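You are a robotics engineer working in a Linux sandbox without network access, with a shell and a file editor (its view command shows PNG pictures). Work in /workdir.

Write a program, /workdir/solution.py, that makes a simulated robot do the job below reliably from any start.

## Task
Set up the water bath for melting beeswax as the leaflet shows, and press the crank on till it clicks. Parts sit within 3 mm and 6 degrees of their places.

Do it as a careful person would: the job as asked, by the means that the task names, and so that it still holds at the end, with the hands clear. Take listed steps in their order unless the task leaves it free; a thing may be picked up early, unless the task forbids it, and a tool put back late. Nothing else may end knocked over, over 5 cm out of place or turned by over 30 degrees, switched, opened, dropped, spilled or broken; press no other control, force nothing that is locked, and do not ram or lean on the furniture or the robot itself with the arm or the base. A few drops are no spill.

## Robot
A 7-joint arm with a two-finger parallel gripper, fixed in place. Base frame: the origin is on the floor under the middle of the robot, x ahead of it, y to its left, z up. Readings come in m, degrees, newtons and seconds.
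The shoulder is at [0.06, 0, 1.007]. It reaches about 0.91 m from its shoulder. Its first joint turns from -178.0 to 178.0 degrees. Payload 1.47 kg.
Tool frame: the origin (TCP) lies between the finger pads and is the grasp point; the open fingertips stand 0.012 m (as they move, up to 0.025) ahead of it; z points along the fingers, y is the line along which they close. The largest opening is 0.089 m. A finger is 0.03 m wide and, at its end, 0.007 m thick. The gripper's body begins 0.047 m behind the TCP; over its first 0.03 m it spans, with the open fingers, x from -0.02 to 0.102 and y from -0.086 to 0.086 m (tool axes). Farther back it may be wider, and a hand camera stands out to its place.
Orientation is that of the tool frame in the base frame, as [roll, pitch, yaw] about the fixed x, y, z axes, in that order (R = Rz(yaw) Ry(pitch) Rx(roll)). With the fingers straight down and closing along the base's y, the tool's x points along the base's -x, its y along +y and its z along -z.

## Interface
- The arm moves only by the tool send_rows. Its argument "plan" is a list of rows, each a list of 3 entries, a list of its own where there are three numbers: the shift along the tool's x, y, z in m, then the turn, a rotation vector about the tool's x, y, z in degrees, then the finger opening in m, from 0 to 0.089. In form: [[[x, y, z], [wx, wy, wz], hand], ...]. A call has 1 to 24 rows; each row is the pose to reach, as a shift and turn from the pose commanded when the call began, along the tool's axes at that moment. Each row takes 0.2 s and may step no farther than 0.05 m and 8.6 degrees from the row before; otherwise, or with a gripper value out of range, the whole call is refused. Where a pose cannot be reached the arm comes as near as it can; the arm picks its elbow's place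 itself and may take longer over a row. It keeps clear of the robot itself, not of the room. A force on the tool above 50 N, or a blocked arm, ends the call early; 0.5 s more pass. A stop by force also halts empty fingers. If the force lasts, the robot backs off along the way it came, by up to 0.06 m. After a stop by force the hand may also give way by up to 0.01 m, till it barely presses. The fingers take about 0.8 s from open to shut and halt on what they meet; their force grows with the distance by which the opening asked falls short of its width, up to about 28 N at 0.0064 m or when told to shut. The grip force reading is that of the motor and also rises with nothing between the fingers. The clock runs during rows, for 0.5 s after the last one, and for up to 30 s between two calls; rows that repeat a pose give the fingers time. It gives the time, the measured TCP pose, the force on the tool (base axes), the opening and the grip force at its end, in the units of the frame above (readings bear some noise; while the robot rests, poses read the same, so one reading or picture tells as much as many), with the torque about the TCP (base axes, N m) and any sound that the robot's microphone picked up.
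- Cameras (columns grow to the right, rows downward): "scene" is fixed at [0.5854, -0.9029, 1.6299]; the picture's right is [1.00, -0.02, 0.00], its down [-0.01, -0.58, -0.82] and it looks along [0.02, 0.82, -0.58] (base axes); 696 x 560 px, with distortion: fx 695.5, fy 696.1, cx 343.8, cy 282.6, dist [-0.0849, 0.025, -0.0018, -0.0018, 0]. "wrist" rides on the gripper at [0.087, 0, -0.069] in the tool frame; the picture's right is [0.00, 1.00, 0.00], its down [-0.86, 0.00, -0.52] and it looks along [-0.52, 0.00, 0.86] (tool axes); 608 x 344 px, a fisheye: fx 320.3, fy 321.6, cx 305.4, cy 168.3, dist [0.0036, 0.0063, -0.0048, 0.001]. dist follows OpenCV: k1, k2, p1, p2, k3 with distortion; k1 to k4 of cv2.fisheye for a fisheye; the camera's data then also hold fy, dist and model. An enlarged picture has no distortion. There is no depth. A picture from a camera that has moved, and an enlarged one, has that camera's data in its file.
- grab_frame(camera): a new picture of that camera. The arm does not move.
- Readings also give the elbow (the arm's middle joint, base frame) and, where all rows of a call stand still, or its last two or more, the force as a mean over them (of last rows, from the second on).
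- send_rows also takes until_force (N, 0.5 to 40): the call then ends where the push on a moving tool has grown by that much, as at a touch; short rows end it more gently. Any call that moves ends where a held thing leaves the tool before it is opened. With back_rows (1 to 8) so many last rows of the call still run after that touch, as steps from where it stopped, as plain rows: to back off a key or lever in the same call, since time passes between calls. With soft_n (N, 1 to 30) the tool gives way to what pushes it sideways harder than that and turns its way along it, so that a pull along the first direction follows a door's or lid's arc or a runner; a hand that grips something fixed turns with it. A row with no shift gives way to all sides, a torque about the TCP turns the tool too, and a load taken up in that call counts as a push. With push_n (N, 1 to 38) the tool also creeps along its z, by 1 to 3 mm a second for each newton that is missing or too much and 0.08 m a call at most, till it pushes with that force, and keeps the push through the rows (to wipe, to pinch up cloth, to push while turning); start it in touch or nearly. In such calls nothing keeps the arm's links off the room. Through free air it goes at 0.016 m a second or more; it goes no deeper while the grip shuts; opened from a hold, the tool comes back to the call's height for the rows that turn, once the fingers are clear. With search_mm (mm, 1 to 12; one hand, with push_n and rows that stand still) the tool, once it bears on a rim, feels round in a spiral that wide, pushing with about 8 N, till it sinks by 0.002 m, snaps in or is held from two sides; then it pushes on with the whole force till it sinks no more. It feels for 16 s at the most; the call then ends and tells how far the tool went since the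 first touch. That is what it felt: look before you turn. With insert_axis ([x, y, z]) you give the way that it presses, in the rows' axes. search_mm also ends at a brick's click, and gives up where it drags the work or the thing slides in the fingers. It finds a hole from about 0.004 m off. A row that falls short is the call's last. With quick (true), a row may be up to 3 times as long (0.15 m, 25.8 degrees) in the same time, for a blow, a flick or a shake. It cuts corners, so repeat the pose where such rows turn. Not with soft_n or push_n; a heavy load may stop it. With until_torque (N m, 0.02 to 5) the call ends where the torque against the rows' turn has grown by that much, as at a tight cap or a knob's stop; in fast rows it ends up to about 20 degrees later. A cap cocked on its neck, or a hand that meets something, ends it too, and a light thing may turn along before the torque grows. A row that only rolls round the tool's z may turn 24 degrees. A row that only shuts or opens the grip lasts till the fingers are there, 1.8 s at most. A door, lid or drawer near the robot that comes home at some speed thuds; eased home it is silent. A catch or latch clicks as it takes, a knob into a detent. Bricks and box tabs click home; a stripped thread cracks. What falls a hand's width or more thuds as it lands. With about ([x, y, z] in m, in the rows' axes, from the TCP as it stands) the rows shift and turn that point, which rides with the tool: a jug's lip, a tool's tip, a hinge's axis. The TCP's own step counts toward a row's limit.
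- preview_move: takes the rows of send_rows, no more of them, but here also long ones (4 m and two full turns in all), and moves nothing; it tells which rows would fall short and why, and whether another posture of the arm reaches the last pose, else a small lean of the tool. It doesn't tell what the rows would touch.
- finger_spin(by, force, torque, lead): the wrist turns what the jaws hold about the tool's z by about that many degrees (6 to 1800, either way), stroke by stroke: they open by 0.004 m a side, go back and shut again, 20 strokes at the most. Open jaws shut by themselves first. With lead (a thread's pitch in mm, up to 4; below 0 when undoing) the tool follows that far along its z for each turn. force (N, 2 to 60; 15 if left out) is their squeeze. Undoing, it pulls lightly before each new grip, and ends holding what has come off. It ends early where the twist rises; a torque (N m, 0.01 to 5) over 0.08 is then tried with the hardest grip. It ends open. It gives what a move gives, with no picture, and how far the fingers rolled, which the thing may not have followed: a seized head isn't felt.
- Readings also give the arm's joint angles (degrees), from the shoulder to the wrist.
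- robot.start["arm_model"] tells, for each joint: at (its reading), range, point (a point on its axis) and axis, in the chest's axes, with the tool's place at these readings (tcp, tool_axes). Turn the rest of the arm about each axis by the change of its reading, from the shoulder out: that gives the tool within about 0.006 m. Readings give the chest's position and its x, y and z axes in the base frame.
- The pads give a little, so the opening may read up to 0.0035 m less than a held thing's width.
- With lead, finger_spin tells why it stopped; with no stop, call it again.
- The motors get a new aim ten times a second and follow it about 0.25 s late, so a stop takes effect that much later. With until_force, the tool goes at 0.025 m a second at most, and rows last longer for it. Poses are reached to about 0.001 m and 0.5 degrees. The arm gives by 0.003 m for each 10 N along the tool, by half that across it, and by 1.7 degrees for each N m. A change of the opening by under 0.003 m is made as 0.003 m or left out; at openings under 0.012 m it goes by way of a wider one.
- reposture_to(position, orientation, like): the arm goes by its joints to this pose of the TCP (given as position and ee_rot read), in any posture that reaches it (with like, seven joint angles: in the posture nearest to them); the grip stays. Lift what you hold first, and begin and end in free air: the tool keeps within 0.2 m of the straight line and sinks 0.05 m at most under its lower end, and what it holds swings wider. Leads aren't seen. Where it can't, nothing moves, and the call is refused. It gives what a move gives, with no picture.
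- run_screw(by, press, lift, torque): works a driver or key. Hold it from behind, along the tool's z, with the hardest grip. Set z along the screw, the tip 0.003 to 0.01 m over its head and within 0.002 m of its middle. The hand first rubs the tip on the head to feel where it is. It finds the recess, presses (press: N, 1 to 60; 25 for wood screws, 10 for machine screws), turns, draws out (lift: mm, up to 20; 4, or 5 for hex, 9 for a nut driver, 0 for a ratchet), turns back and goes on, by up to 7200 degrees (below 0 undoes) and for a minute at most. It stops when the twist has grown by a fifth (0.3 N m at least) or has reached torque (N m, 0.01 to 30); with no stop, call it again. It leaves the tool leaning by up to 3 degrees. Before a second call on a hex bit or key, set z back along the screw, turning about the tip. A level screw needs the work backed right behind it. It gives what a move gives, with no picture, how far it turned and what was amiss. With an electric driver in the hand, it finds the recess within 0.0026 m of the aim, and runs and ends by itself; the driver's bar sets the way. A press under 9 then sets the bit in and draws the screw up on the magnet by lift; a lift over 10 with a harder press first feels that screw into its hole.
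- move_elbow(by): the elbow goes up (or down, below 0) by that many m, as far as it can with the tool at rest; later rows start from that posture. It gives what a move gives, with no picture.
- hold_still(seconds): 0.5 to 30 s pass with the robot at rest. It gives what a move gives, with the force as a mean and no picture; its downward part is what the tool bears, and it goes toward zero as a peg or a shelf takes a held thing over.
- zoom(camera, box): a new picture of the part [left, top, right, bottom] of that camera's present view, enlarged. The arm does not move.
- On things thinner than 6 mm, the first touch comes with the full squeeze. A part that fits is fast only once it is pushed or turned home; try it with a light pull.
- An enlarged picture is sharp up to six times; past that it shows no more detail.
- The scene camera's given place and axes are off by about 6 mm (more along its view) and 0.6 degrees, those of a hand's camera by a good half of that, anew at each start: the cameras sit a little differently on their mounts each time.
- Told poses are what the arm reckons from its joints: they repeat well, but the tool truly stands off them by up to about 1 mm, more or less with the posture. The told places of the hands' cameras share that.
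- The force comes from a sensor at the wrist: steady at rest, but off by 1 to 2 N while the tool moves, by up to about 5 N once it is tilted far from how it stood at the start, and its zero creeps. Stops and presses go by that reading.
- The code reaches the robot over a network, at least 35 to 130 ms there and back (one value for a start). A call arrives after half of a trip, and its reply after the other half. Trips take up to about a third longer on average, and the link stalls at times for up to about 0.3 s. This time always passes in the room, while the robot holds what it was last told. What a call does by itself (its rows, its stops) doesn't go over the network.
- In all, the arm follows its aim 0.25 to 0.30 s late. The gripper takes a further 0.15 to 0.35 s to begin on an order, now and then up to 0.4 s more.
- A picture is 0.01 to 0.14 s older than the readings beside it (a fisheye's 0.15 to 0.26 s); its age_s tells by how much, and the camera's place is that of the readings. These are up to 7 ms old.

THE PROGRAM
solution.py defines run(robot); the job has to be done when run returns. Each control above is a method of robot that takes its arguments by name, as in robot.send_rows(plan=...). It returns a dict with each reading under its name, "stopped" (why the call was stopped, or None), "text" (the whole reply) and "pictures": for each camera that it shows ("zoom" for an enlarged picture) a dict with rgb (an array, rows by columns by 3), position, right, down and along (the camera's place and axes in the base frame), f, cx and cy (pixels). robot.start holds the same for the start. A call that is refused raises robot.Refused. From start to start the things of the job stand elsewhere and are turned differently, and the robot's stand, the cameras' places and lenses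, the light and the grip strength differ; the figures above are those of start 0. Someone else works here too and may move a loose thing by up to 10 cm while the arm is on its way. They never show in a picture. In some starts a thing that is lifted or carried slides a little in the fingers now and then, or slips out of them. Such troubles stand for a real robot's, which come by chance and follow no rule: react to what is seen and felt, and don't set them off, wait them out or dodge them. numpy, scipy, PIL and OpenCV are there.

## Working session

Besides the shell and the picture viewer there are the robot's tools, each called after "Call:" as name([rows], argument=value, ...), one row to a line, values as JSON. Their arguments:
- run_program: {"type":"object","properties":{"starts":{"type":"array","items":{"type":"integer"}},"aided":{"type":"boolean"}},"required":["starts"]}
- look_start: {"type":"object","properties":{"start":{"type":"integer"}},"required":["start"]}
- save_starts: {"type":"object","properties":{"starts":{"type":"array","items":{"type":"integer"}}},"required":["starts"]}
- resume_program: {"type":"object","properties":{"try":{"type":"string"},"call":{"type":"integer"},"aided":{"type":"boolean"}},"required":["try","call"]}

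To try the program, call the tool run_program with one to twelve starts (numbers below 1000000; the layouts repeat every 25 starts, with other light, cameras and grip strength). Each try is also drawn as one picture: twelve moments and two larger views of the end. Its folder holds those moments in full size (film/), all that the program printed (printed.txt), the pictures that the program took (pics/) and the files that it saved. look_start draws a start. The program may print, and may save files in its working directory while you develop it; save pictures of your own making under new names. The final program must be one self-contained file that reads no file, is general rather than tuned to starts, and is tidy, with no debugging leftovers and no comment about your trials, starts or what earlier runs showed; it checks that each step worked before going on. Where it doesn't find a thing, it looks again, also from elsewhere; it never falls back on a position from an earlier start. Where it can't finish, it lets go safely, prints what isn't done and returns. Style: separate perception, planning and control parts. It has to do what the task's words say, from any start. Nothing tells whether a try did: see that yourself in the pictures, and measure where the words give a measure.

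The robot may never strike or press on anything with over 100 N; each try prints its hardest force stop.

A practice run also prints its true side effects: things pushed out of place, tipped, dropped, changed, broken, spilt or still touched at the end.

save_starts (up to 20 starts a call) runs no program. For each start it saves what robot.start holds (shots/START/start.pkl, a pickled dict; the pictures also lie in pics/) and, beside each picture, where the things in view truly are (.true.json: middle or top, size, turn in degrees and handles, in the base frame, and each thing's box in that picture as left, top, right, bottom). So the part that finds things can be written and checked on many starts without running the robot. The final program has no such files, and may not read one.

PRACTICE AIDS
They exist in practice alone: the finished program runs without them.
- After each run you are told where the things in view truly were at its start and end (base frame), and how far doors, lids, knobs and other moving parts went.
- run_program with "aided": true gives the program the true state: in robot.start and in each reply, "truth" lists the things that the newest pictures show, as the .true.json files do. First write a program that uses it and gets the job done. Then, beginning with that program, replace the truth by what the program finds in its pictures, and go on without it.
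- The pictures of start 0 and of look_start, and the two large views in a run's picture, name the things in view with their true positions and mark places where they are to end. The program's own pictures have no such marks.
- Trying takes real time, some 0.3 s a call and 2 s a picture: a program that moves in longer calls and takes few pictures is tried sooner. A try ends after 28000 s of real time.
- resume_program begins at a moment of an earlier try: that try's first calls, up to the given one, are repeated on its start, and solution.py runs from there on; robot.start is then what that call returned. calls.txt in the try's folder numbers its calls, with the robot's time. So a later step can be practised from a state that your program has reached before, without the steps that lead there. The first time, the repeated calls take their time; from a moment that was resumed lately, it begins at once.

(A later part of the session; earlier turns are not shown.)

Call:
run_program(starts=[174,155,157,131,135,136,137,141,146,153,138,144])

```text
start 174: the program did not end by itself; ended at 145 s after 87 calls; force stops 0; side effects: none; picture: runs/027_start174/film.png
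truly, at the start (base frame, m): warmer stand middle [0.58, -0.391, 0.778], turned 16.0 degrees; unlit tea light middle [0.401, -0.316, 0.758], turned -124.0 degrees; oblong water pan middle [0.584, -0.183, 0.778], turned 151.0 degrees; red pan cover middle [0.576, -0.603, 0.766], turned 0.0 degrees; melting beaker middle [0.435, -0.12, 0.793], turned -103.0 degrees; stirring paddle middle [0.406, -0.255, 0.806], turned -90.0 degrees; beaker lid middle [0.364, -0.409, 0.758], turned -67.0 degrees; dial thermometer middle [0.358, -0.741, 0.773], turned -29.0 degrees; stirring crank middle [0.387, -0.568, 0.76], turned 11.0 degrees
truly, at the end (base frame, m): warmer stand middle [0.58, -0.391, 0.778], turned 16.0 degrees; unlit tea light middle [0.401, -0.316, 0.758], turned -124.0 degrees; oblong water pan middle [0.584, -0.183, 0.778], turned 151.0 degrees; red pan cover middle [0.576, -0.603, 0.766], turned 0.0 degrees; melting beaker middle [0.435, -0.12, 0.793], turned -103.0 degrees; stirring paddle middle [0.406, -0.255, 0.806], turned -90.0 degrees; beaker lid middle [0.364, -0.409, 0.758], turned -67.0 degrees; dial thermometer middle [0.358, -0.741, 0.773], turned -29.0 degrees; stirring crank middle [0.387, -0.568, 0.76], turned 11.0 degrees

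start 155: the program ran to its end; ended at 585 s after 357 calls; force stops 0; side effects: none; picture: runs/027_start155/film.png
truly, at the start (base frame, m): warmer stand middle [0.502, -0.321, 0.778], turned -163.0 degrees; unlit tea light middle [0.356, -0.24, 0.758], turned -90.0 degrees; oblong water pan middle [0.558, -0.137, 0.778], turned 105.0 degrees; red pan cover middle [0.557, -0.5, 0.766], turned -85.0 degrees; melting beaker middle [0.322, -0.014, 0.793], turned -146.0 degrees; stirring paddle middle [0.395, -0.161, 0.806], turned -26.0 degrees; beaker lid middle [0.329, -0.34, 0.758], turned -169.0 degrees; dial thermometer middle [0.478, -0.598, 0.761], turned 144.0 degrees; stirring crank middle [0.337, -0.445, 0.76], turned 102.0 degrees; beige prep board middle [0.461, -0.31, 0.745], turned -90.0 degrees
truly, at the end (base frame, m): warmer stand middle [0.502, -0.321, 0.778], turned -163.0 degrees; oblong water pan middle [0.502, -0.321, 0.824], turned -163.0 degrees; red pan cover middle [0.502, -0.32, 0.861], turned -164.0 degrees; melting beaker middle [0.502, -0.321, 0.847], turned -150.0 degrees; stirring paddle middle [0.503, -0.321, 0.865], turned 17.0 degrees; beaker lid middle [0.503, -0.321, 0.891], turned -168.0 degrees; dial thermometer middle [0.448, -0.336, 0.856], turned -130.0 degrees; stirring crank middle [0.485, -0.326, 0.924], turned -163.0 degrees; beige prep board middle [0.461, -0.31, 0.745], turned -90.0 degrees; water bath leaflet middle [0.751, -0.31, 0.873], turned -90.0 degrees; thermometer holder middle [0.356, -0.57, 0.778], turned -90.0 degrees

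start 157: the program ran to its end; ended at 622 s after 373 calls; force stops 0; side effects: none; picture: runs/027_start157/film.png
truly, at the start (base frame, m): warmer stand middle [0.543, -0.334, 0.778], turned 88.0 degrees; unlit tea light middle [0.36, -0.217, 0.758], turned 138.0 degrees; oblong water pan middle [0.528, -0.071, 0.778], turned -3.0 degrees; red pan cover middle [0.499, -0.585, 0.766], turned -179.0 degrees; melting beaker middle [0.346, 0.018, 0.793], turned 89.0 degrees; stirring paddle middle [0.36, -0.1, 0.806], turned 97.0 degrees; beaker lid middle [0.316, -0.307, 0.758], turned 11.0 degrees; dial thermometer middle [0.34, -0.579, 0.772], turned 175.0 degrees; stirring crank middle [0.421, -0.384, 0.76], turned -50.0 degrees
truly, at the end (base frame, m): warmer stand middle [0.543, -0.334, 0.778], turned 88.0 degrees; oblong water pan middle [0.542, -0.335, 0.824], turned -92.0 degrees; red pan cover middle [0.543, -0.334, 0.861], turned 88.0 degrees; melting beaker middle [0.543, -0.335, 0.847], turned -5.0 degrees; stirring paddle middle [0.542, -0.334, 0.865], turned 88.0 degrees; beaker lid middle [0.542, -0.335, 0.891], turned 28.0 degrees; dial thermometer middle [0.545, -0.278, 0.856], turned -12.0 degrees; stirring crank middle [0.542, -0.316, 0.924], turned 88.0 degrees; beige prep board middle [0.461, -0.31, 0.745], turned -90.0 degrees; water bath leaflet middle [0.751, -0.31, 0.873], turned -90.0 degrees; thermometer holder middle [0.356, -0.57, 0.778], turned -90.0 degrees

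start 131: the program ran to its end; ended at 711 s after 301 calls; force stops 0; side effects: none; picture: runs/027_start131/film.png
truly, at the start (base frame, m): warmer stand middle [0.721, 0.143, 0.778], turned -50.0 degrees; unlit tea light middle [0.536, 0.171, 0.758], turned 81.0 degrees; oblong water pan middle [0.584, 0.351, 0.778], turned 44.0 degrees; red pan cover middle [0.911, 0.036, 0.766], turned 145.0 degrees; melting beaker middle [0.491, 0.406, 0.793], turned 22.0 degrees; stirring paddle middle [0.704, 0.321, 0.806], turned 137.0 degrees; beaker lid middle [0.607, 0.046, 0.758], turned 18.0 degrees; dial thermometer middle [0.833, -0.102, 0.768], turned 10.0 degrees; stirring crank middle [0.698, 0.013, 0.765], turned -46.0 degrees
truly, at the end (base frame, m): warmer stand middle [0.721, 0.143, 0.778], turned -50.0 degrees; oblong water pan middle [0.721, 0.143, 0.824], turned 130.0 degrees; red pan cover middle [0.578, 0.236, 0.764], turned -178.0 degrees; melting beaker middle [0.491, 0.406, 0.793], turned 22.0 degrees; stirring paddle middle [0.704, 0.321, 0.806], turned 137.0 degrees; beaker lid middle [0.607, 0.046, 0.758], turned 18.0 degrees; dial thermometer middle [0.837, -0.102, 0.768], turned 10.0 degrees; stirring crank middle [0.698, 0.013, 0.765], turned -46.0 degrees; beige prep board middle [0.689, 0.175, 0.745], turned -46.0 degrees
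Stopped, as there is no way to grip the cover. Not done: putting in the cover; putting in the beaker; putting in the paddle; putting in the lid; looking how the paddle is turned; putting in the crank; pressing the crank till it clicks; swinging the crank aside; putting in the thermometer; pointing the crank as the leaflet shows.

start 135: the program ran to its end; ended at 628 s after 357 calls; force stops 0; side effects: none; picture: runs/027_start135/film.png
truly, at the start (base frame, m): warmer stand middle [0.682, 0.262, 0.778], turned -144.0 degrees; unlit tea light middle [0.528, 0.188, 0.758], turned -45.0 degrees; oblong water pan middle [0.566, 0.414, 0.778], turned 39.0 degrees; red pan cover middle [0.848, 0.121, 0.766], turned 99.0 degrees; melting beaker middle [0.386, 0.41, 0.793], turned 94.0 degrees; stirring paddle middle [0.482, 0.233, 0.806], turned -7.0 degrees; beaker lid middle [0.574, 0.05, 0.755], turned 120.0 degrees; dial thermometer middle [0.808, -0.107, 0.768], turned -69.0 degrees; stirring crank middle [0.672, 0.096, 0.76], turned 73.0 degrees
truly, at the end (base frame, m): warmer stand middle [0.682, 0.262, 0.778], turned -144.0 degrees; oblong water pan middle [0.682, 0.262, 0.824], turned 36.0 degrees; red pan cover middle [0.681, 0.262, 0.861], turned -144.0 degrees; melting beaker middle [0.681, 0.263, 0.847], turned 64.0 degrees; stirring paddle middle [0.682, 0.264, 0.865], turned 126.0 degrees; beaker lid middle [0.682, 0.263, 0.891], turned 5.0 degrees; dial thermometer middle [0.636, 0.229, 0.856], turned 140.0 degrees; stirring crank middle [0.667, 0.253, 0.924], turned -144.0 degrees; beige prep board middle [0.651, 0.213, 0.745], turned -45.0 degrees; water bath leaflet middle [0.856, 0.418, 0.873], turned -45.0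 degrees; thermometer holder middle [0.761, -0.045, 0.778], turned -45.0 degrees

start 136: the program ran to its end; ended at 727 s after 412 calls; force stops 0; side effects: none; picture: runs/027_start136/film.png
truly, at the start (base frame, m): warmer stand middle [0.373, 0.535, 0.778], turned 17.0 degrees; unlit tea light middle [0.34, 0.356, 0.758], turned 0.0 degrees; oblong water pan middle [0.174, 0.498, 0.778], turned -109.0 degrees; red pan cover middle [0.663, 0.521, 0.766], turned 24.0 degrees; melting beaker middle [0.124, 0.332, 0.793], turned 43.0 degrees; stirring paddle middle [0.273, 0.366, 0.806], turned 88.0 degrees; beaker lid middle [0.41, 0.291, 0.755], turned -101.0 degrees; dial thermometer middle [0.723, 0.311, 0.758], turned 87.0 degrees; stirring crank middle [0.491, 0.321, 0.76], turned 0.0 degrees
truly, at the end (base frame, m): warmer stand middle [0.373, 0.535, 0.778], turned 17.0 degrees; oblong water pan middle [0.373, 0.535, 0.824], turned -163.0 degrees; red pan cover middle [0.373, 0.534, 0.861], turned -163.0 degrees; melting beaker middle [0.373, 0.533, 0.847], turned 25.0 degrees; stirring paddle middle [0.374, 0.534, 0.865], turned -162.0 degrees; beaker lid middle [0.374, 0.535, 0.891], turned -68.0 degrees; dial thermometer middle [0.319, 0.518, 0.856], turned 14.0 degrees; stirring crank middle [0.357, 0.529, 0.924], turned -163.0 degrees; beige prep board middle [0.41, 0.461, 0.745], turned 0.0 degrees; water bath leaflet middle [0.41, 0.751, 0.873], turned 0.0 degrees; thermometer holder middle [0.67, 0.356, 0.778], turned 0.0 degrees

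start 137: the program ran to its end; ended at 694 s after 408 calls; force stops 0; side effects: none; picture: runs/027_start137/film.png
truly, at the start (base frame, m): warmer stand middle [0.672, 0.288, 0.778], turned -140.0 degrees; unlit tea light middle [0.528, 0.188, 0.758], turned -45.0 degrees; oblong water pan middle [0.579, 0.394, 0.778], turned -144.0 degrees; red pan cover middle [0.824, 0.103, 0.766], turned 45.0 degrees; melting beaker middle [0.374, 0.368, 0.793], turned 172.0 degrees; stirring paddle middle [0.495, 0.252, 0.806], turned -157.0 degrees; beaker lid middle [0.692, 0.108, 0.758], turned -34.0 degrees; dial thermometer middle [0.845, 0.002, 0.768], turned 145.0 degrees; stirring crank middle [0.641, 0.012, 0.761], turned -177.0 degrees
truly, at the end (base frame, m): warmer stand middle [0.672, 0.289, 0.778], turned -140.0 degrees; oblong water pan middle [0.672, 0.289, 0.824], turned -140.0 degrees; red pan cover middle [0.672, 0.289, 0.861], turned -140.0 degrees; melting beaker middle [0.672, 0.289, 0.847], turned 148.0 degrees; stirring paddle middle [0.672, 0.288, 0.865], turned -49.0 degrees; beaker lid middle [0.672, 0.289, 0.891], turned -5.0 degrees; dial thermometer middle [0.628, 0.253, 0.856], turned 170.0 degrees; stirring crank middle [0.658, 0.277, 0.924], turned -140.0 degrees; beige prep board middle [0.651, 0.213, 0.745], turned -45.0 degrees; water bath leaflet middle [0.856, 0.418, 0.873], turned -45.0 degrees; thermometer holder middle [0.761, -0.045, 0.778], turned -45.0 degrees

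start 141: the program ran to its end; ended at 815 s after 453 calls; force stops 0; side effects: none; picture: runs/027_start141/film.png
truly, at the start (base frame, m): warmer stand middle [0.688, 0.177, 0.778], turned -46.0 degrees; unlit tea light middle [0.527, 0.12, 0.758], turned -46.0 degrees; oblong water pan middle [0.542, 0.338, 0.778], turned -123.0 degrees; red pan cover middle [0.847, 0.011, 0.766], turned -145.0 degrees; melting beaker middle [0.355, 0.255, 0.793], turned 69.0 degrees; stirring paddle middle [0.484, 0.209, 0.806], turned 29.0 degrees; beaker lid middle [0.568, 0.012, 0.758], turned -20.0 degrees; dial thermometer middle [0.83, -0.092, 0.788], turned -117.0 degrees; stirring crank middle [0.681, 0.042, 0.76], turned 154.0 degrees; beige prep board middle [0.652, 0.142, 0.745], turned -46.0 degrees; thermometer holder middle [0.756, -0.118, 0.778], turned -46.0 degrees
truly, at the end (base frame, m): warmer stand middle [0.688, 0.177, 0.778], turned -46.0 degrees; oblong water pan middle [0.688, 0.176, 0.824], turned 134.0 degrees; red pan cover middle [0.688, 0.177, 0.861], turned 134.0 degrees; melting beaker middle [0.687, 0.177, 0.847], turned 33.0 degrees; stirring paddle middle [0.688, 0.177, 0.865], turned 134.0 degrees; beaker lid middle [0.687, 0.177, 0.891], turned -10.0 degrees; dial thermometer middle [0.648, 0.218, 0.856], turned 80.0 degrees; stirring crank middle [0.675, 0.19, 0.924], turned 134.0 degrees; beige prep board middle [0.652, 0.142, 0.745], turned -46.0 degrees; thermometer holder middle [0.756, -0.118, 0.778], turned -46.0 degrees; water bath leaflet middle [0.856, 0.347, 0.873], turned -45.0 degrees

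start 146: the program ran to its end; ended at 821 s after 456 calls; force stops 0; side effects: none; picture: runs/027_start146/film.png
truly, at the start (base frame, m): warmer stand middle [0.62, 0.083, 0.778], turned -80.0 degrees; unlit tea light middle [0.534, 0.241, 0.758], turned 18.0 degrees; oblong water pan middle [0.65, 0.288, 0.778], turned 88.0 degrees; red pan cover middle [0.691, -0.19, 0.766], turned -13.0 degrees; melting beaker middle [0.495, 0.47, 0.767], turned -7.0 degrees; stirring paddle middle [0.503, 0.311, 0.806], turned -52.0 degrees; beaker lid middle [0.452, 0.025, 0.758], turned -72.0 degrees; dial thermometer middle [0.547, -0.141, 0.768], turned 112.0 degrees; stirring crank middle [0.731, 0.093, 0.76], turned -125.0 degrees; beige prep board middle [0.61, 0.073, 0.745], turned -90.0 degrees; thermometer holder middle [0.505, -0.187, 0.778], turned -90.0 degrees
truly, at the end (base frame, m): warmer stand middle [0.62, 0.083, 0.778], turned -80.0 degrees; oblong water pan middle [0.62, 0.083, 0.824], turned -80.0 degrees; red pan cover middle [0.619, 0.084, 0.861], turned 100.0 degrees; melting beaker middle [0.62, 0.083, 0.847], turned -110.0 degrees; stirring paddle middle [0.62, 0.082, 0.865], turned -170.0 degrees; beaker lid middle [0.62, 0.082, 0.891], turned -61.0 degrees; dial thermometer middle [0.609, 0.139, 0.856], turned -10.0 degrees; stirring crank middle [0.617, 0.1, 0.924], turned 100.0 degrees; beige prep board middle [0.61, 0.073, 0.745], turned -90.0 degrees; thermometer holder middle [0.505, -0.187, 0.778], turned -90.0 degrees; water bath leaflet middle [0.901, 0.09, 0.873], turned -90.0 degrees

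start 153: the program ran to its end; ended at 664 s after 367 calls; force stops 0; side effects: none; picture: runs/027_start153/film.png
truly, at the start (base frame, m): warmer stand middle [0.663, 0.062, 0.778], turned -139.0 degrees; unlit tea light middle [0.482, 0.128, 0.758], turned -27.0 degrees; oblong water pan middle [0.553, 0.266, 0.778], turned 40.0 degrees; red pan cover middle [0.848, -0.011, 0.766], turned -43.0 degrees; melting beaker middle [0.327, 0.282, 0.793], turned -38.0 degrees; stirring paddle middle [0.43, 0.174, 0.806], turned -56.0 degrees; beaker lid middle [0.523, -0.037, 0.756], turned -37.0 degrees; dial thermometer middle [0.681, -0.157, 0.768], turned -124.0 degrees; stirring crank middle [0.588, -0.092, 0.754], turned 94.0 degrees; beige prep board middle [0.616, 0.107, 0.745], turned -45.0 degrees; water bath leaflet middle [0.821, 0.312, 0.873], turned -45.0 degrees
truly, at the end (base frame, m): warmer stand middle [0.663, 0.061, 0.778], turned -139.0 degrees; oblong water pan middle [0.662, 0.061, 0.824], turned 41.0 degrees; red pan cover middle [0.662, 0.06, 0.861], turned -139.0 degrees; melting beaker middle [0.663, 0.061, 0.847], turned -72.0 degrees; stirring paddle middle [0.662, 0.061, 0.865], turned 40.0 degrees; beaker lid middle [0.662, 0.061, 0.891], turned -56.0 degrees; dial thermometer middle [0.619, 0.023, 0.856], turned 132.0 degrees; stirring crank middle [0.648, 0.049, 0.924], turned -140.0 degrees; beige prep board middle [0.616, 0.107, 0.745], turned -45.0 degrees; thermometer holder middle [0.726, -0.151, 0.778], turned -45.0 degrees

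start 138: the program ran to its end; ended at 653 s after 355 calls; force stops 0; side effects: none; picture: runs/027_start138/film.png
truly, at the start (base frame, m): warmer stand middle [0.631, 0.247, 0.778], turned -109.0 degrees; unlit tea light middle [0.492, 0.153, 0.758], turned -45.0 degrees; oblong water pan middle [0.522, 0.382, 0.778], turned 37.0 degrees; red pan cover middle [0.849, 0.017, 0.766], turned 30.0 degrees; melting beaker middle [0.324, 0.322, 0.793], turned 52.0 degrees; stirring paddle middle [0.445, 0.202, 0.806], turned 116.0 degrees; beaker lid middle [0.552, 0.093, 0.758], turned -45.0 degrees; dial thermometer middle [0.7, -0.017, 0.768], turned -108.0 degrees; stirring crank middle [0.69, 0.112, 0.76], turned -157.0 degrees; beige prep board middle [0.616, 0.177, 0.745], turned -45.0 degrees; water bath leaflet middle [0.821, 0.382, 0.873], turned -45.0 degrees
truly, at the end (base frame, m): warmer stand middle [0.631, 0.247, 0.778], turned -109.0 degrees; oblong water pan middle [0.631, 0.248, 0.824], turned 71.0 degrees; red pan cover middle [0.63, 0.249, 0.861], turned 71.0 degrees; melting beaker middle [0.631, 0.248, 0.847], turned 24.0 degrees; stirring paddle middle [0.632, 0.248, 0.865], turned 73.0 degrees; beaker lid middle [0.631, 0.248, 0.891], turned -38.0 degrees; dial thermometer middle [0.649, 0.302, 0.856], turned 36.0 degrees; stirring crank middle [0.637, 0.266, 0.924], turned 71.0 degrees; beige prep board middle [0.616, 0.177, 0.745], turned -45.0 degrees; water bath leaflet middle [0.821, 0.382, 0.873], turned -45.0 degrees; thermometer holder middle [0.726, -0.081, 0.778], turned -45.0 degrees

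start 144: the simulator could not run this start; take another
```

```bash
cd /workdir; free -m; ls runs/027_start174 runs/027_start144 2>&1 | head -30; cat runs/027_start174/printed.txt; tail -12 runs/027_start174/log.txt | cut -c1-220; tail -5 runs/027_start174/calls.txt; dev/sm 027 8; dmesg 2>/dev/null | tail -5; df -h /workdir | tail -1; cat /sys/fs/cgroup/memory.max /sys/fs/cgroup/memory.events /sys/fs/cgroup/memory.peak 2>/dev/null
```

```text
               total        used        free      shared  buff/cache   available
Mem:            3987         438        3473          13         354        3549
Swap:              0           0           0
runs/027_start144:
log.txt
pics
printed.txt
solution.py

runs/027_start174:
calls.txt
film
film.png
log.txt
pics
printed.txt
solution.py
      lag [-0.8, 0.9, -0.7] 0.36
  #80 move t136 n0 {'by': 0.3} [451.1, -394.3, 994.1] F [0.0, 0.6, 0.0] w 88.8 q [-8, 3, -32, 116, -20, 43, 28] out of reach, approached as far as the arm can: row 1
  #81 repo t137 n0  [451.4, -394.9, 994.7] F [0.1, 0.3, 0.2] w 88.8 q [-39, 2, -1, 115, -22, 44, 30] 
  #82 send t139 n5  [459.5, -295.5, 998.1] F [0.3, 0.4, 0.2] w 88.8 q [-33, -4, 3, 121, -21, 52, 41] 
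      lag [-0.2, 1.0, 0.4] 0.19
  #83 send t140 n5  [468.2, -198.1, 1000.9] F [0.0, 0.6, 0.1] w 88.8 q [-27, -8, 9, 123, -18, 60, 52] 
      lag [0.6, 0.2, 0.2] 0.32
  #84 send t142 n5  [475.6, -99.2, 1004.3] F [0.2, 0.8, 0.0] w 88.8 q [-22, -9, 15, 121, -13, 68, 63] 
      lag [0.1, 1.0, 0.6] 0.07
  #85 send t144 n5  [481.9, -21.2, 1006.9] F [0.2, 0.5, 0.1] w 88.8 q [-17, -8, 20, 118, -9, 72, 73] 
      lag [0.1, 0.5, 0.8] 0.17
      rest [0.1, 0.3, 0.8] 0.26 F [0.2, 0.4, 0.0]
83 140.4 s send_rows
84 142.1 s send_rows
85 143.7 s send_rows
86 145.0 s hold_still
87 145.1 s zoom
## 027_start131 real 2136 cpu 316 calls 301
[18] seems moved thermometer
way out cover direct=False lean 30/30 w18 cost 4.6 8s
[32] seems moved cover
!! Trouble there is no way to grip the cover
!! Trouble there is no way to grip the cover
!! Trouble there is no way to grip the cover
!! Trouble there is no way to grip the cover
!! Trouble there is no way to grip the cover
## 027_start135 real 2040 cpu 149 calls 357
!! Trouble the cover isn't in the hand
## 027_start136 real 2452 cpu 336 calls 412
[10] seems moved thermometer
[30] plan cover direct=False lean 15/15 w14 cost 2.7 grip [-62.4, 0.0, 41.7] 5.3s
[78] plan thermometer direct=False lean 23/22 w35 cost 3.7 grip [-17.9, 0.0, 59.0] 77.6s
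[79] track thermometer False d[0.0, 0.0, 0.0] r[0.0, 0.0, 0.0] agree [0.1]  0.1s
[80] track thermometer False d[0.0, 0.0, 0.0] r[0.0, 0.0, 0.0] agree [0.1, 0.08]  0.3s
!! Trouble the thermometer isn't where it was
[81] track thermometer False d[0.0, 0.0, 0.0] r[0.0, 0.0, 0.0] agree [0.1]  0.1s
[82] track thermometer False d[0.0, 0.0, 0.0] r[0.0, 0.0, 0.0] agree [0.1, 0.13]  0.3s
## 027_start137 real 2407 cpu 242 calls 408
[18] seems moved thermometer
[30] plan cover direct=False lean 15/15 w28 cost 3.4 grip [-57.0, 5.4, 41.6] 7.0s
[78] plan thermometer direct=False lean 21/15 w4 cost 4.0 grip [-18.6, 0.0, 21.4] 76.4s
[83] seems moved thermometer
## 027_start138 real 2183 cpu 236 calls 355
[64] plan crank direct=False lean 15/15 w58 cost 7.2 grip [16.4, 17.7, 16.4] 72.2s
## 027_start141 real 2591 cpu 345 calls 453
[41] seems moved thermometer
[68] plan crank direct=False lean 15/15 w58 cost 7.1 grip [16.4, 17.7, 16.4] 81.2s
[83] plan thermometer direct=False lean 45/45 w4 cost 5.7 grip [-14.5, 0.0, 17.0] 49.5s
## 027_start144 
## 027_start146 real 2325 cpu 193 calls 456
way out crank direct=False lean 8/9 w58 cost 4.3 19s
## 027_start153 real 2214 cpu 241 calls 367
[27] track cover False d[0.0, 0.0, 0.0] r[0.0, 0.0, 0.0] agree [0.06]  0.1s
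[28] track cover False d[0.0, 0.0, 0.0] r[0.0, 0.0, 0.0] agree [0.06, 0.02]  0.4s
!! Trouble the cover isn't where it was
[29] track cover False d[0.0, 0.0, 0.0] r[0.0, 0.0, 0.0] agree [0.07]  0.1s
[30] track cover False d[0.0, 0.0, 0.0] r[0.0, 0.0, 0.0] agree [0.07, 0.03]  0.4s
[65] plan crank direct=False lean 14/9 w58 cost 7.8 grip [18.3, 19.1, 13.5] 76.4s
## 027_start155 real 1999 cpu 150 calls 357
!! Trouble the cover isn't in the hand
## 027_start157 real 2095 cpu 144 calls 373
[11] track tealight False d[0.0, 0.0, 0.0] r[0.0, 0.0, 0.0] agree [0.04]  0.1s
[12] track tealight False d[0.0, 0.0, 0.0] r[0.0, 0.0, 0.0] agree [0.04, 0.08]  0.3s
!! Trouble the tealight isn't where it was
[13] track tealight False d[0.0, 0.0, 0.0] r[0.0, 0.0, 0.0] agree [0.04]  0.1s
[14] track tealight False d[0.0, 0.0, 0.0] r[0.0, 0.0, 0.0] agree [0.04, 0.06]  0.3s
## 027_start174 
/dev/vda        252G  9.5G   72G  12% /
```

View /workdir/runs/027_start131/film.png

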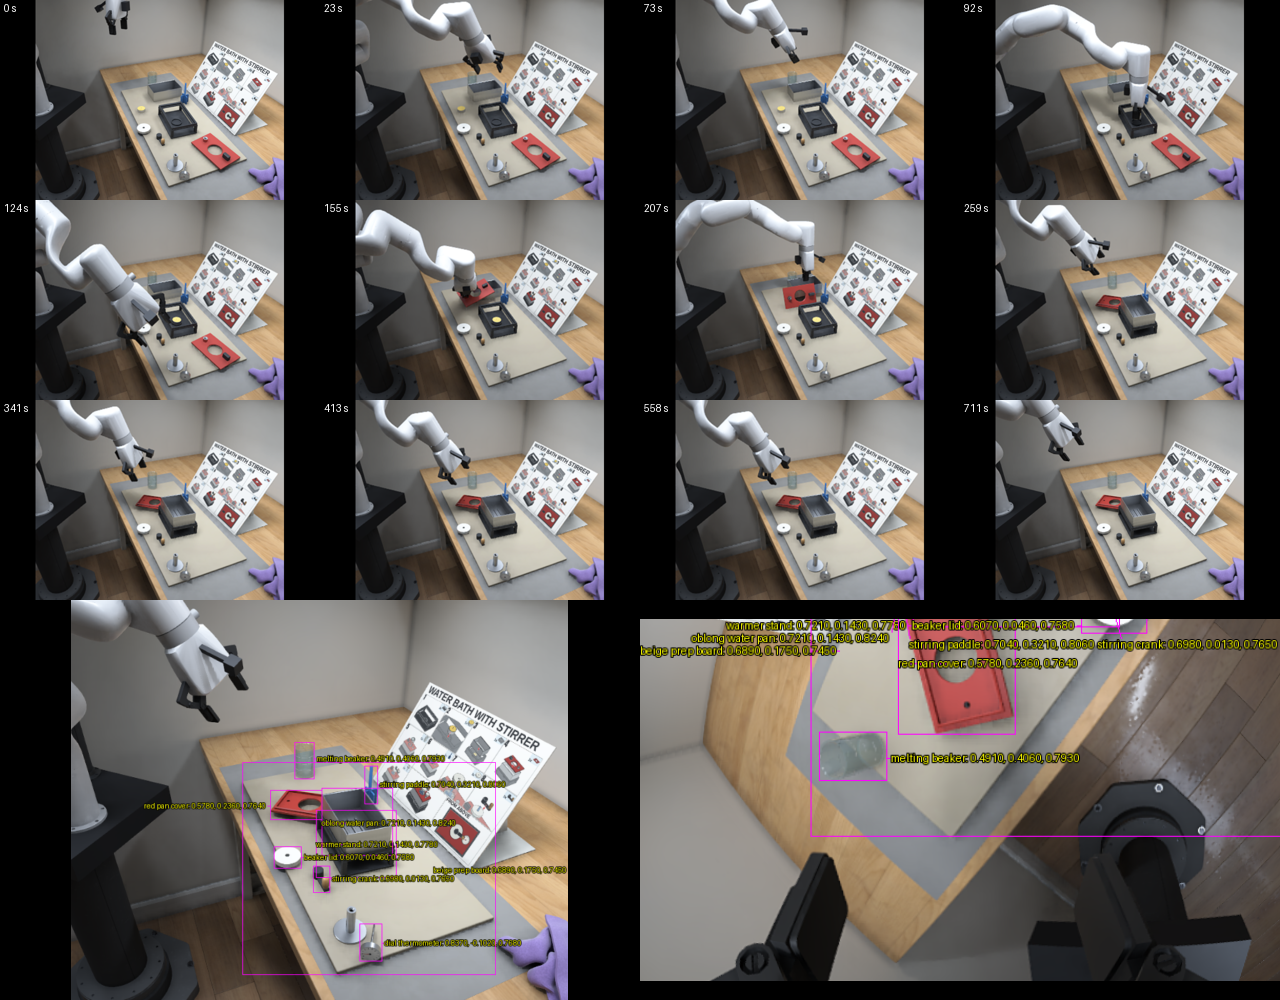

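```bash
cd /workdir && wc -l src/*.py && ls runs | tail -15 && dev/sm 027 2>&1 | head -80; free -m; nproc
```

```text
   162 src/a_geometry.py
   193 src/b_shape.py
   204 src/c_parts.py
   322 src/d_fit.py
   244 src/e_scan.py
   346 src/f_world.py
   186 src/g_plan.py
   255 src/h_grasp.py
   123 src/i_arm.py
   241 src/j_observe.py
   356 src/k_job.py
  2632 total
026_start139
026_start142
026_start149
027_start131
027_start135
027_start136
027_start137
027_start138
027_start141
027_start144
027_start146
027_start153
027_start155
027_start157
027_start174
## 027_start131 real 2136 cpu 316 calls 301
[18] seems moved thermometer
way out cover direct=False lean 30/30 w18 cost 4.6 8s
[32] seems moved cover
!! Trouble there is no way to grip the cover
!! Trouble there is no way to grip the cover
!! Trouble there is no way to grip the cover
!! Trouble there is no way to grip the cover
!! Trouble there is no way to grip the cover
!! Trouble there is no way to grip the cover
!! Trouble there is no way to grip the cover
!! Trouble there is no way to grip the cover
!! Trouble there is no way to grip the cover
## 027_start135 real 2040 cpu 149 calls 357
!! Trouble the cover isn't in the hand
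## 027_start136 real 2452 cpu 336 calls 412
[10] seems moved thermometer
[30] plan cover direct=False lean 15/15 w14 cost 2.7 grip [-62.4, 0.0, 41.7] 5.3s
[78] plan thermometer direct=False lean 23/22 w35 cost 3.7 grip [-17.9, 0.0, 59.0] 77.6s
[79] track thermometer False d[0.0, 0.0, 0.0] r[0.0, 0.0, 0.0] agree [0.1]  0.1s
[80] track thermometer False d[0.0, 0.0, 0.0] r[0.0, 0.0, 0.0] agree [0.1, 0.08]  0.3s
!! Trouble the thermometer isn't where it was
[81] track thermometer False d[0.0, 0.0, 0.0] r[0.0, 0.0, 0.0] agree [0.1]  0.1s
[82] track thermometer False d[0.0, 0.0, 0.0] r[0.0, 0.0, 0.0] agree [0.1, 0.13]  0.3s
[84] plan thermometer direct=False lean 28/22 w4 cost 4.3 grip [-19.0, 0.0, 23.6] 89.6s
## 027_start137 real 2407 cpu 242 calls 408
[18] seems moved thermometer
[30] plan cover direct=False lean 15/15 w28 cost 3.4 grip [-57.0, 5.4, 41.6] 7.0s
[78] plan thermometer direct=False lean 21/15 w4 cost 4.0 grip [-18.6, 0.0, 21.4] 76.4s
[83] seems moved thermometer
## 027_start138 real 2183 cpu 236 calls 355
[64] plan crank direct=False lean 15/15 w58 cost 7.2 grip [16.4, 17.7, 16.4] 72.2s
## 027_start141 real 2591 cpu 345 calls 453
[41] seems moved thermometer
[68] plan crank direct=False lean 15/15 w58 cost 7.1 grip [16.4, 17.7, 16.4] 81.2s
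[83] plan thermometer direct=False lean 45/45 w4 cost 5.7 grip [-14.5, 0.0, 17.0] 49.5s
## 027_start144 
## 027_start146 real 2325 cpu 193 calls 456
way out crank direct=False lean 8/9 w58 cost 4.3 19s
## 027_start153 real 2214 cpu 241 calls 367
[27] track cover False d[0.0, 0.0, 0.0] r[0.0, 0.0, 0.0] agree [0.06]  0.1s
[28] track cover False d[0.0, 0.0, 0.0] r[0.0, 0.0, 0.0] agree [0.06, 0.02]  0.4s
!! Trouble the cover isn't where it was
[29] track cover False d[0.0, 0.0, 0.0] r[0.0, 0.0, 0.0] agree [0.07]  0.1s
[30] track cover False d[0.0, 0.0, 0.0] r[0.0, 0.0, 0.0] agree [0.07, 0.03]  0.4s
[65] plan crank direct=False lean 14/9 w58 cost 7.8 grip [18.3, 19.1, 13.5] 76.4s
## 027_start155 real 1999 cpu 150 calls 357
!! Trouble the cover isn't in the hand
## 027_start157 real 2095 cpu 144 calls 373
[11] track tealight False d[0.0, 0.0, 0.0] r[0.0, 0.0, 0.0] agree [0.04]  0.1s
[12] track tealight False d[0.0, 0.0, 0.0] r[0.0, 0.0, 0.0] agree [0.04, 0.08]  0.3s
!! Trouble the tealight isn't where it was
[13] track tealight False d[0.0, 0.0, 0.0] r[0.0, 0.0, 0.0] agree [0.04]  0.1s
[14] track tealight False d[0.0, 0.0, 0.0] r[0.0, 0.0, 0.0] agree [0.04, 0.06]  0.3s
## 027_start174 
               total        used        free      shared  buff/cache   available
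Mem:            3987         455        3452          13         358        3531
Swap:              0           0           0
2
```

```bash
cd /workdir && cat src/k_job.py
```

```text
# ======================================================================
# Control: the job
# ======================================================================

TOUCH = 3.5         # newtons
HARD_PRESS = 40.0   # newtons
ATTEMPTS = 12


class Handler:
    """Takes parts and puts them down, by sight and touch."""

    def __init__(self, arm, pilot, observer, planner, world):
        self.arm, self.pilot, self.observer, self.planner, self.world = arm, pilot, observer, planner, world
        self.plan = None

    @contextlib.contextmanager
    def trying(self, plan):
        """Tells the planner if what is done meanwhile goes wrong."""
        try:
            yield
        except Trouble:
            self.planner.failed.append(plan)
            raise

    def grasp(self, name, plan):
        """Goes to a part, looks at it from close by and shuts the fingers on it; returns the part's pose."""
        world = self.world
        self.arm.opening, before = opening_round(plan.width), world[name].pose
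        with self.trying(plan):
            self.pilot.travel(backed(plan.pose @ plan.grip, APPROACH))
        if not self.observer.confirm(name):
            raise Trouble(f"the {name} isn't where it was")
        world.set_down(world[name])
        with self.trying(plan):
            adapted = self.planner.adapted(name, plan, world[name].pose @ inverse(before))
            if adapted is None:
                raise Trouble(f"the {name} lies otherwise than it seemed")
            self.pinch(name, adapted)
        return adapted.pose

    def pinch(self, name, plan):
        arm, tool, self.plan = self.arm, plan.pose @ plan.grip, plan
        arm.follow([backed(tool, 0.035)], 0.015)
        if arm.follow([backed(tool, 0.012)], 0.005, until_force=TOUCH):
            arm.follow([tool], 0.003, until_force=TOUCH)
        if pose_gap(arm.tool, tool)[0] < 0.003:
            arm.set_opening(0.0)
        if not (arm.opening == 0 and self.grips()):
            arm.set_opening(opening_round(plan.width))
            self.draw_back()
            raise Trouble(f"the fingers didn't get hold of the {name}")

    def take(self, name, plan):
        pose = self.grasp(name, plan)
        self.world.add(self.world[name].moved(inverse(self.arm.tool) @ pose, held=True))
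        self.arm.follow([shifted(self.arm.aim, plan.rise * Z)], 0.01)
        if not self.holds():
            raise Trouble(f"the {name} isn't in the hand")

    def grips(self):
        return max(self.plan.width - 0.0045, self.plan.width / 2) < self.arm.width < self.plan.width + 0.003

    def holds(self):
        return self.grips() and self.observer.confirm(self.world.load.name)

    def waiting_pose(self, goal, depth):
        """The tool pose at which the load waits over a goal that lies so deep."""
        return shifted(goal @ inverse(self.world.load.pose), (depth + LIFT) * Z)

    def hover(self, goal, depth, aside=np.zeros(3)):
        """Carries the load to where it waits over a goal, or aside from there; returns views of both."""
        load = self.world.load
        self.pilot.travel(shifted(self.waiting_pose(goal, depth), aside))
        centre = carry(goal, load.shape.centre * [1, 1, 0.5]) + (depth + LIFT / 2) * Z + aside / 2
        views = self.observer.glance(centre, max(load.shape.radius, 0.05) + 0.035 + np.linalg.norm(aside) / 2)
        if not (self.grips() and self.world.track(load.name, views)):
            raise Trouble(f"the {load.name} isn't in the hand")
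        return views

    def can_leave(self, goal, depth):
        load = self.world.load
        return self.planner.can_leave(load.name, goal @ inverse(load.pose), self.plan.width, depth, 0.0)

    def line_up(self):
        """Brings the load over its place in the bath till the pictures show it there; returns that place."""
        world, name, goal = self.world, self.world.load.name, None
        telling = ("stand", world.landmark, SEATS[name].parent, "paddle")
        guides = [other for other in world.installed if other in telling]
        for _ in range(5):
            target = self.planner.seat_target(name)
            goal = self.planner.best_goal(world.load, self.plan.width, target) if goal is None else goal
            if goal is None:
                break
            aside = self.observer.sidestep(self.waiting_pose(goal, target.depth))
            views = self.hover(goal, target.depth, aside)
            if world.track(world.landmark, views):
                world.match_load(guides, views)
                if aside.any() and self.can_leave(world.nearest_goal(name, goal), target.depth):
                    world.match_load(guides, self.hover(world.nearest_goal(name, goal), target.depth))
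            else:
                self.observer.search_bath()
            goal = world.nearest_goal(name, goal)
            distance, angle = pose_gap(shifted(goal, (target.depth + LIFT) * Z), self.arm.tool @ world.load.pose)
            if not self.can_leave(goal, target.depth):
                goal = None
            elif distance < 0.003 and angle < 2.5:
                return goal
        raise Trouble(f"the {name} can't be put in with this grip")

    def lower(self, tool, depth, entry=np.zeros(3)):
        """Lowers the load, slowly where it enters (shifted by entry) and where it lands, till it touches.

        Returns how far above the given tool pose that was."""
        legs = [(depth + 0.015, entry, 0.01), (depth + 0.004, entry, 0.005), (depth - 0.005, entry, 0.0015),
                (0.003, 0.0, 0.004), (-0.004, 0.0, 0.001)]
        for height, shift, step in legs:
            if height < 0 or 0.003 <= height < self.arm.aim[2, 3] - tool[2, 3] - 0.002:
                if not self.arm.follow([shifted(tool, shift + height * Z)], step, until_force=TOUCH):
                    break
        return self.arm.tool[2, 3] - tool[2, 3]

    def insert(self):
        """Puts the load into its place in the bath and lets go of it."""
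        name = self.world.load.name
        for radius in (0, 2, 4):
            if self.feel_in(self.line_up(), np.array(ring_of(radius, 0, 3 * radius)) * MM):
                if name == "crank":
                    self.press()
                return self.release()
        self.planner.failed.append(self.plan)
        raise Trouble(f"the {name} doesn't go in")

    def feel_in(self, goal, shifts):
        """Lowers the load at a goal and, while it lands on a rim, shifted from there; returns whether it went in."""
        arm, load = self.arm, self.world.load
        tool, depth = goal @ inverse(load.pose), SEATS[load.name].depth * MM
        shaft = carry(self.world["paddle"].pose, 0.11 * Z) if load.name == "lid" else goal[:3, 3]
        entry, height = (shaft - goal[:3, 3]) * [1, 1, 0], None
        for shift in [np.zeros(3), *shifts]:
            if height is not None:
                arm.follow([shifted(arm.aim, 0.005 * Z), shifted(tool, shift + entry + (height + 0.005) * Z)], 0.003)
            height = self.lower(shifted(tool, shift), depth, entry)
            if not self.grips():
                raise Trouble(f"the {load.name} isn't in the hand")
            if height < (depth - 0.004 if load.name == "crank" else 0.0028):
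                return True
        arm.follow([shifted(arm.aim, (depth + LIFT - height) * Z)], 0.008)
        return False

    def press(self):
        """From a touch, presses straight down harder and harder till there is a click, and eases off again."""
        arm = self.arm
        start, touch, unloaded, clicks = arm.aim, arm.tool, arm.force[2], arm.clicks
        for _ in range(12):
            spare, drift = HARD_PRESS - arm.force[2] + unloaded, (arm.tool - touch)[:3, 3]
            if arm.clicks > clicks or spare < 1 or drift[2] < -0.012:
                break
            if not arm.follow([shifted(arm.aim, -drift * [1, 1, 0] - 0.004 * Z)], 0.002, until_force=min(spare, 40.0)):
                break
        arm.follow([shifted(start, (arm.tool - touch)[2, 3] * Z)], 0.006)

    def park(self, target):
        """Puts the load down on the board."""
        goal = self.planner.best_goal(self.world.load, self.plan.width, target)
        if goal is None:
            raise Trouble(f"there is no place to put the {self.world.load.name} down")
        self.hover(goal, 0.0)
        self.lower(goal @ inverse(self.world.load.pose), 0.0)
        self.release()

    def put_back(self):
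        """Lets down whatever the fingers hold, by touch alone, where they took it."""
        tool = self.plan.pose @ self.plan.grip
        self.pilot.travel(shifted(tool, (self.plan.rise + LIFT) * Z))
        self.arm.follow([shifted(tool, -0.01 * Z)], 0.003, until_force=TOUCH)
        self.release()

    def unload(self):
        """Empties the hand after something went wrong."""
        load = self.world.load
        if self.arm.width < 0.0015:
            self.world.add(load.moved(self.arm.tool @ load.pose))
            self.observer.search(load.name)
            return
        with contextlib.suppress(Trouble):
            if self.holds():
                self.park(self.planner.resting_target(load.name, self.plan.pose))
        if self.world.load is not None:
            self.put_back()

    def release(self):
        load = self.world.load
        self.world.add(load.moved(self.arm.tool @ load.pose))
        self.let_go(load.name)

    def let_go(self, name):
        self.arm.set_opening(opening_to_release(self.plan.width))
        self.draw_back()
        if not self.observer.confirm(name):
            raise Trouble(f"the {name} didn't stay where it was put")

    def draw_back(self):
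        self.arm.follow([backed(self.arm.aim, APPROACH)], 0.01)


class Job:
    """Goes through the leaflet's steps, checks each and tries again where one goes wrong."""

    def __init__(self, robot):
        kinematics = Kinematics(robot.start)
        self.arm, self.world = Arm(robot), World()
        self.planner = Planner(kinematics, self.world)
        self.pilot = Pilot(self.arm, self.planner.router, self.world)
        self.observer = Observer(self.arm, Eyes(self.arm, kinematics), self.pilot, self.world)
        self.handler = Handler(self.arm, self.pilot, self.observer, self.planner, self.world)

    def persist(self, step, name):
        """Repeats a step that concerns the named part till it reports that it is done."""
        trouble, troubles = None, 0
        for _ in range(ATTEMPTS):
            try:
                if trouble or name not in self.world.bodies:
                    self.recover(name, afresh=troubles > 1)
                    trouble = None
                if step(name):
                    return
            except Trouble as error:
                trouble, troubles = error, troubles + 1
        raise trouble or Trouble(f"the {name} doesn't come right")

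    def recover(self, name, afresh):
        """Empties the hand and finds the part again, if asked without trusting its last pose."""
        if self.world.load is not None:
            self.handler.unload()
        elif afresh or name not in self.world.bodies or not self.observer.confirm(name):
            self.observer.search(name)

    def install(self, name):
        if self.world.is_seated(name):
            self.world.installed.append(name)
            return True
        self.observer.check_table()
        plan, direct = self.planner.next_move(name)
        if plan is None:
            raise Trouble(f"there is no way to grip the {name}")
        self.handler.take(name, plan)
        if direct:
            self.handler.insert()
        else:
            self.handler.park(Target(plan.goal[None], 0.0, 0.0))
        return False

    def make_room(self, name):
        """Moves away the parts that would be hard to get at once the bath has grown beside them."""
        self.observer.check_table()
        for body in self.world.standing(self.world.installed):
            plan = body.name in SEATS and self.planner.way_out(body)
            if plan:
                self.handler.take(body.name, plan)
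                self.handler.park(Target(plan.goal[None], 0.0, 0.0))
                return False
        return True

    def note_spin(self, name):
        """Looks through the beaker at the paddle, which the lid may have turned as it slid down the shaft."""
        self.world.track_spin(name, self.observer.glance(self.world[name].centre, 0.07))
        return True

    def press_crank(self, name):
        """Presses on the hub with shut fingertips unless the crank has clicked already."""
        if self.arm.clicks:
            return True
        tool = self.planner.crank_press()
        if tool is None:
            raise Trouble("the crank's hub can't be reached")
        self.arm.opening = 0.0
        self.pilot.travel(shifted(tool, LIFT * Z))
        self.handler.lower(tool, 0.0)
        self.handler.press()
        self.arm.follow([shifted(tool, LIFT * Z)], 0.01)
        self.observer.confirm(name)
        return False

    def crank_angle(self):
        """Degrees from the direction of the thermometer's socket to that of the crank."""
        return wrap(heading(self.world["crank"].pose[:3, 0]) - heading(self.world["cover"].pose[:3, 0]))

    def swing_crank_aside(self, name):
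        angle = self.crank_angle()
        if abs(angle) > 60:
            return True
        sides = sorted((80, -80), key=lambda side: abs(side - angle))
        self.turn_crank(name, [side - angle for side in sides])
        return False

    def point_crank(self, name):
        angle, to_axis = self.crank_angle(), self.world.towards_axis(self.world[name].pose[:3, 3], np.inf)
        if abs(angle) < 3 and np.linalg.norm(to_axis) < 0.0025:
            return True
        self.turn_crank(name, [-angle])
        return False

    def turn_crank(self, name, choices):
        """Turns the crank by its hub, by the first of the angles that the arm can manage, and centres it."""
        plan = next(filter(None, map(self.planner.crank_turn, choices)), None)
        if plan is None:
            raise Trouble("the crank can't be turned")
        pose, world = levelled(self.handler.grasp(name, plan)), self.world
        start, degrees = self.arm.tool, wrap(heading(plan.goal[:3, 0]) - heading(pose[:3, 0]))
        shares, to_axis = np.linspace(0, 1, 25)[1:], world.towards_axis(pose[:3, 3], 0.0025)
        arc = shifted(spun(pose, degrees * shares), to_axis * shares[:, None])
        self.arm.follow(arc @ inverse(pose) @ self.arm.aim, 0.01, 5.0)
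        turned = heading(self.arm.tool[:3, 1]) - heading(start[:3, 1])
        for body in (world[name], world["paddle"]):
            body.pose = shifted(spun(body.pose, turned), to_axis)
        self.handler.let_go(name)

    def steps(self):
        """The steps in their order: the wording, the method that does it and the part that it concerns."""
        tealight, *others, crank, thermometer = [(f"putting in the {name}", self.install, name) for name in SEATS]
        return [("finding the stand", lambda name: True, "stand"),
                tealight,
                ("making room round the stand", self.make_room, "stand"),
                *others,
                ("looking how the paddle is turned", self.note_spin, "paddle"),
                crank,
                ("pressing the crank till it clicks", self.press_crank, "crank"),
                ("swinging the crank aside", self.swing_crank_aside, "crank"),
                thermometer,
                ("pointing the crank as the leaflet shows", self.point_crank, "crank")]

    def withdraw(self):
        """Leaves the hand empty and clear of everything."""
        with contextlib.suppress(Trouble):
            if self.world.load is not None:
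                self.handler.unload()
        with contextlib.suppress(Trouble):
            self.pilot.rise(HIGH_UP)

    def run(self):
        todo = self.steps()
        try:
            self.observer.survey()
            while todo:
                self.persist(*todo[0][1:])
                todo.pop(0)
            for name in self.observer.inspect_bath():
                print(f"Not done: the {name} isn't seen at its place.")
        except Trouble as trouble:
            print(f"Stopped, as {trouble}. Not done: {'; '.join(step[0] for step in todo) or 'the last look'}.")
        self.withdraw()


def run(robot):
    Job(robot).run()
```

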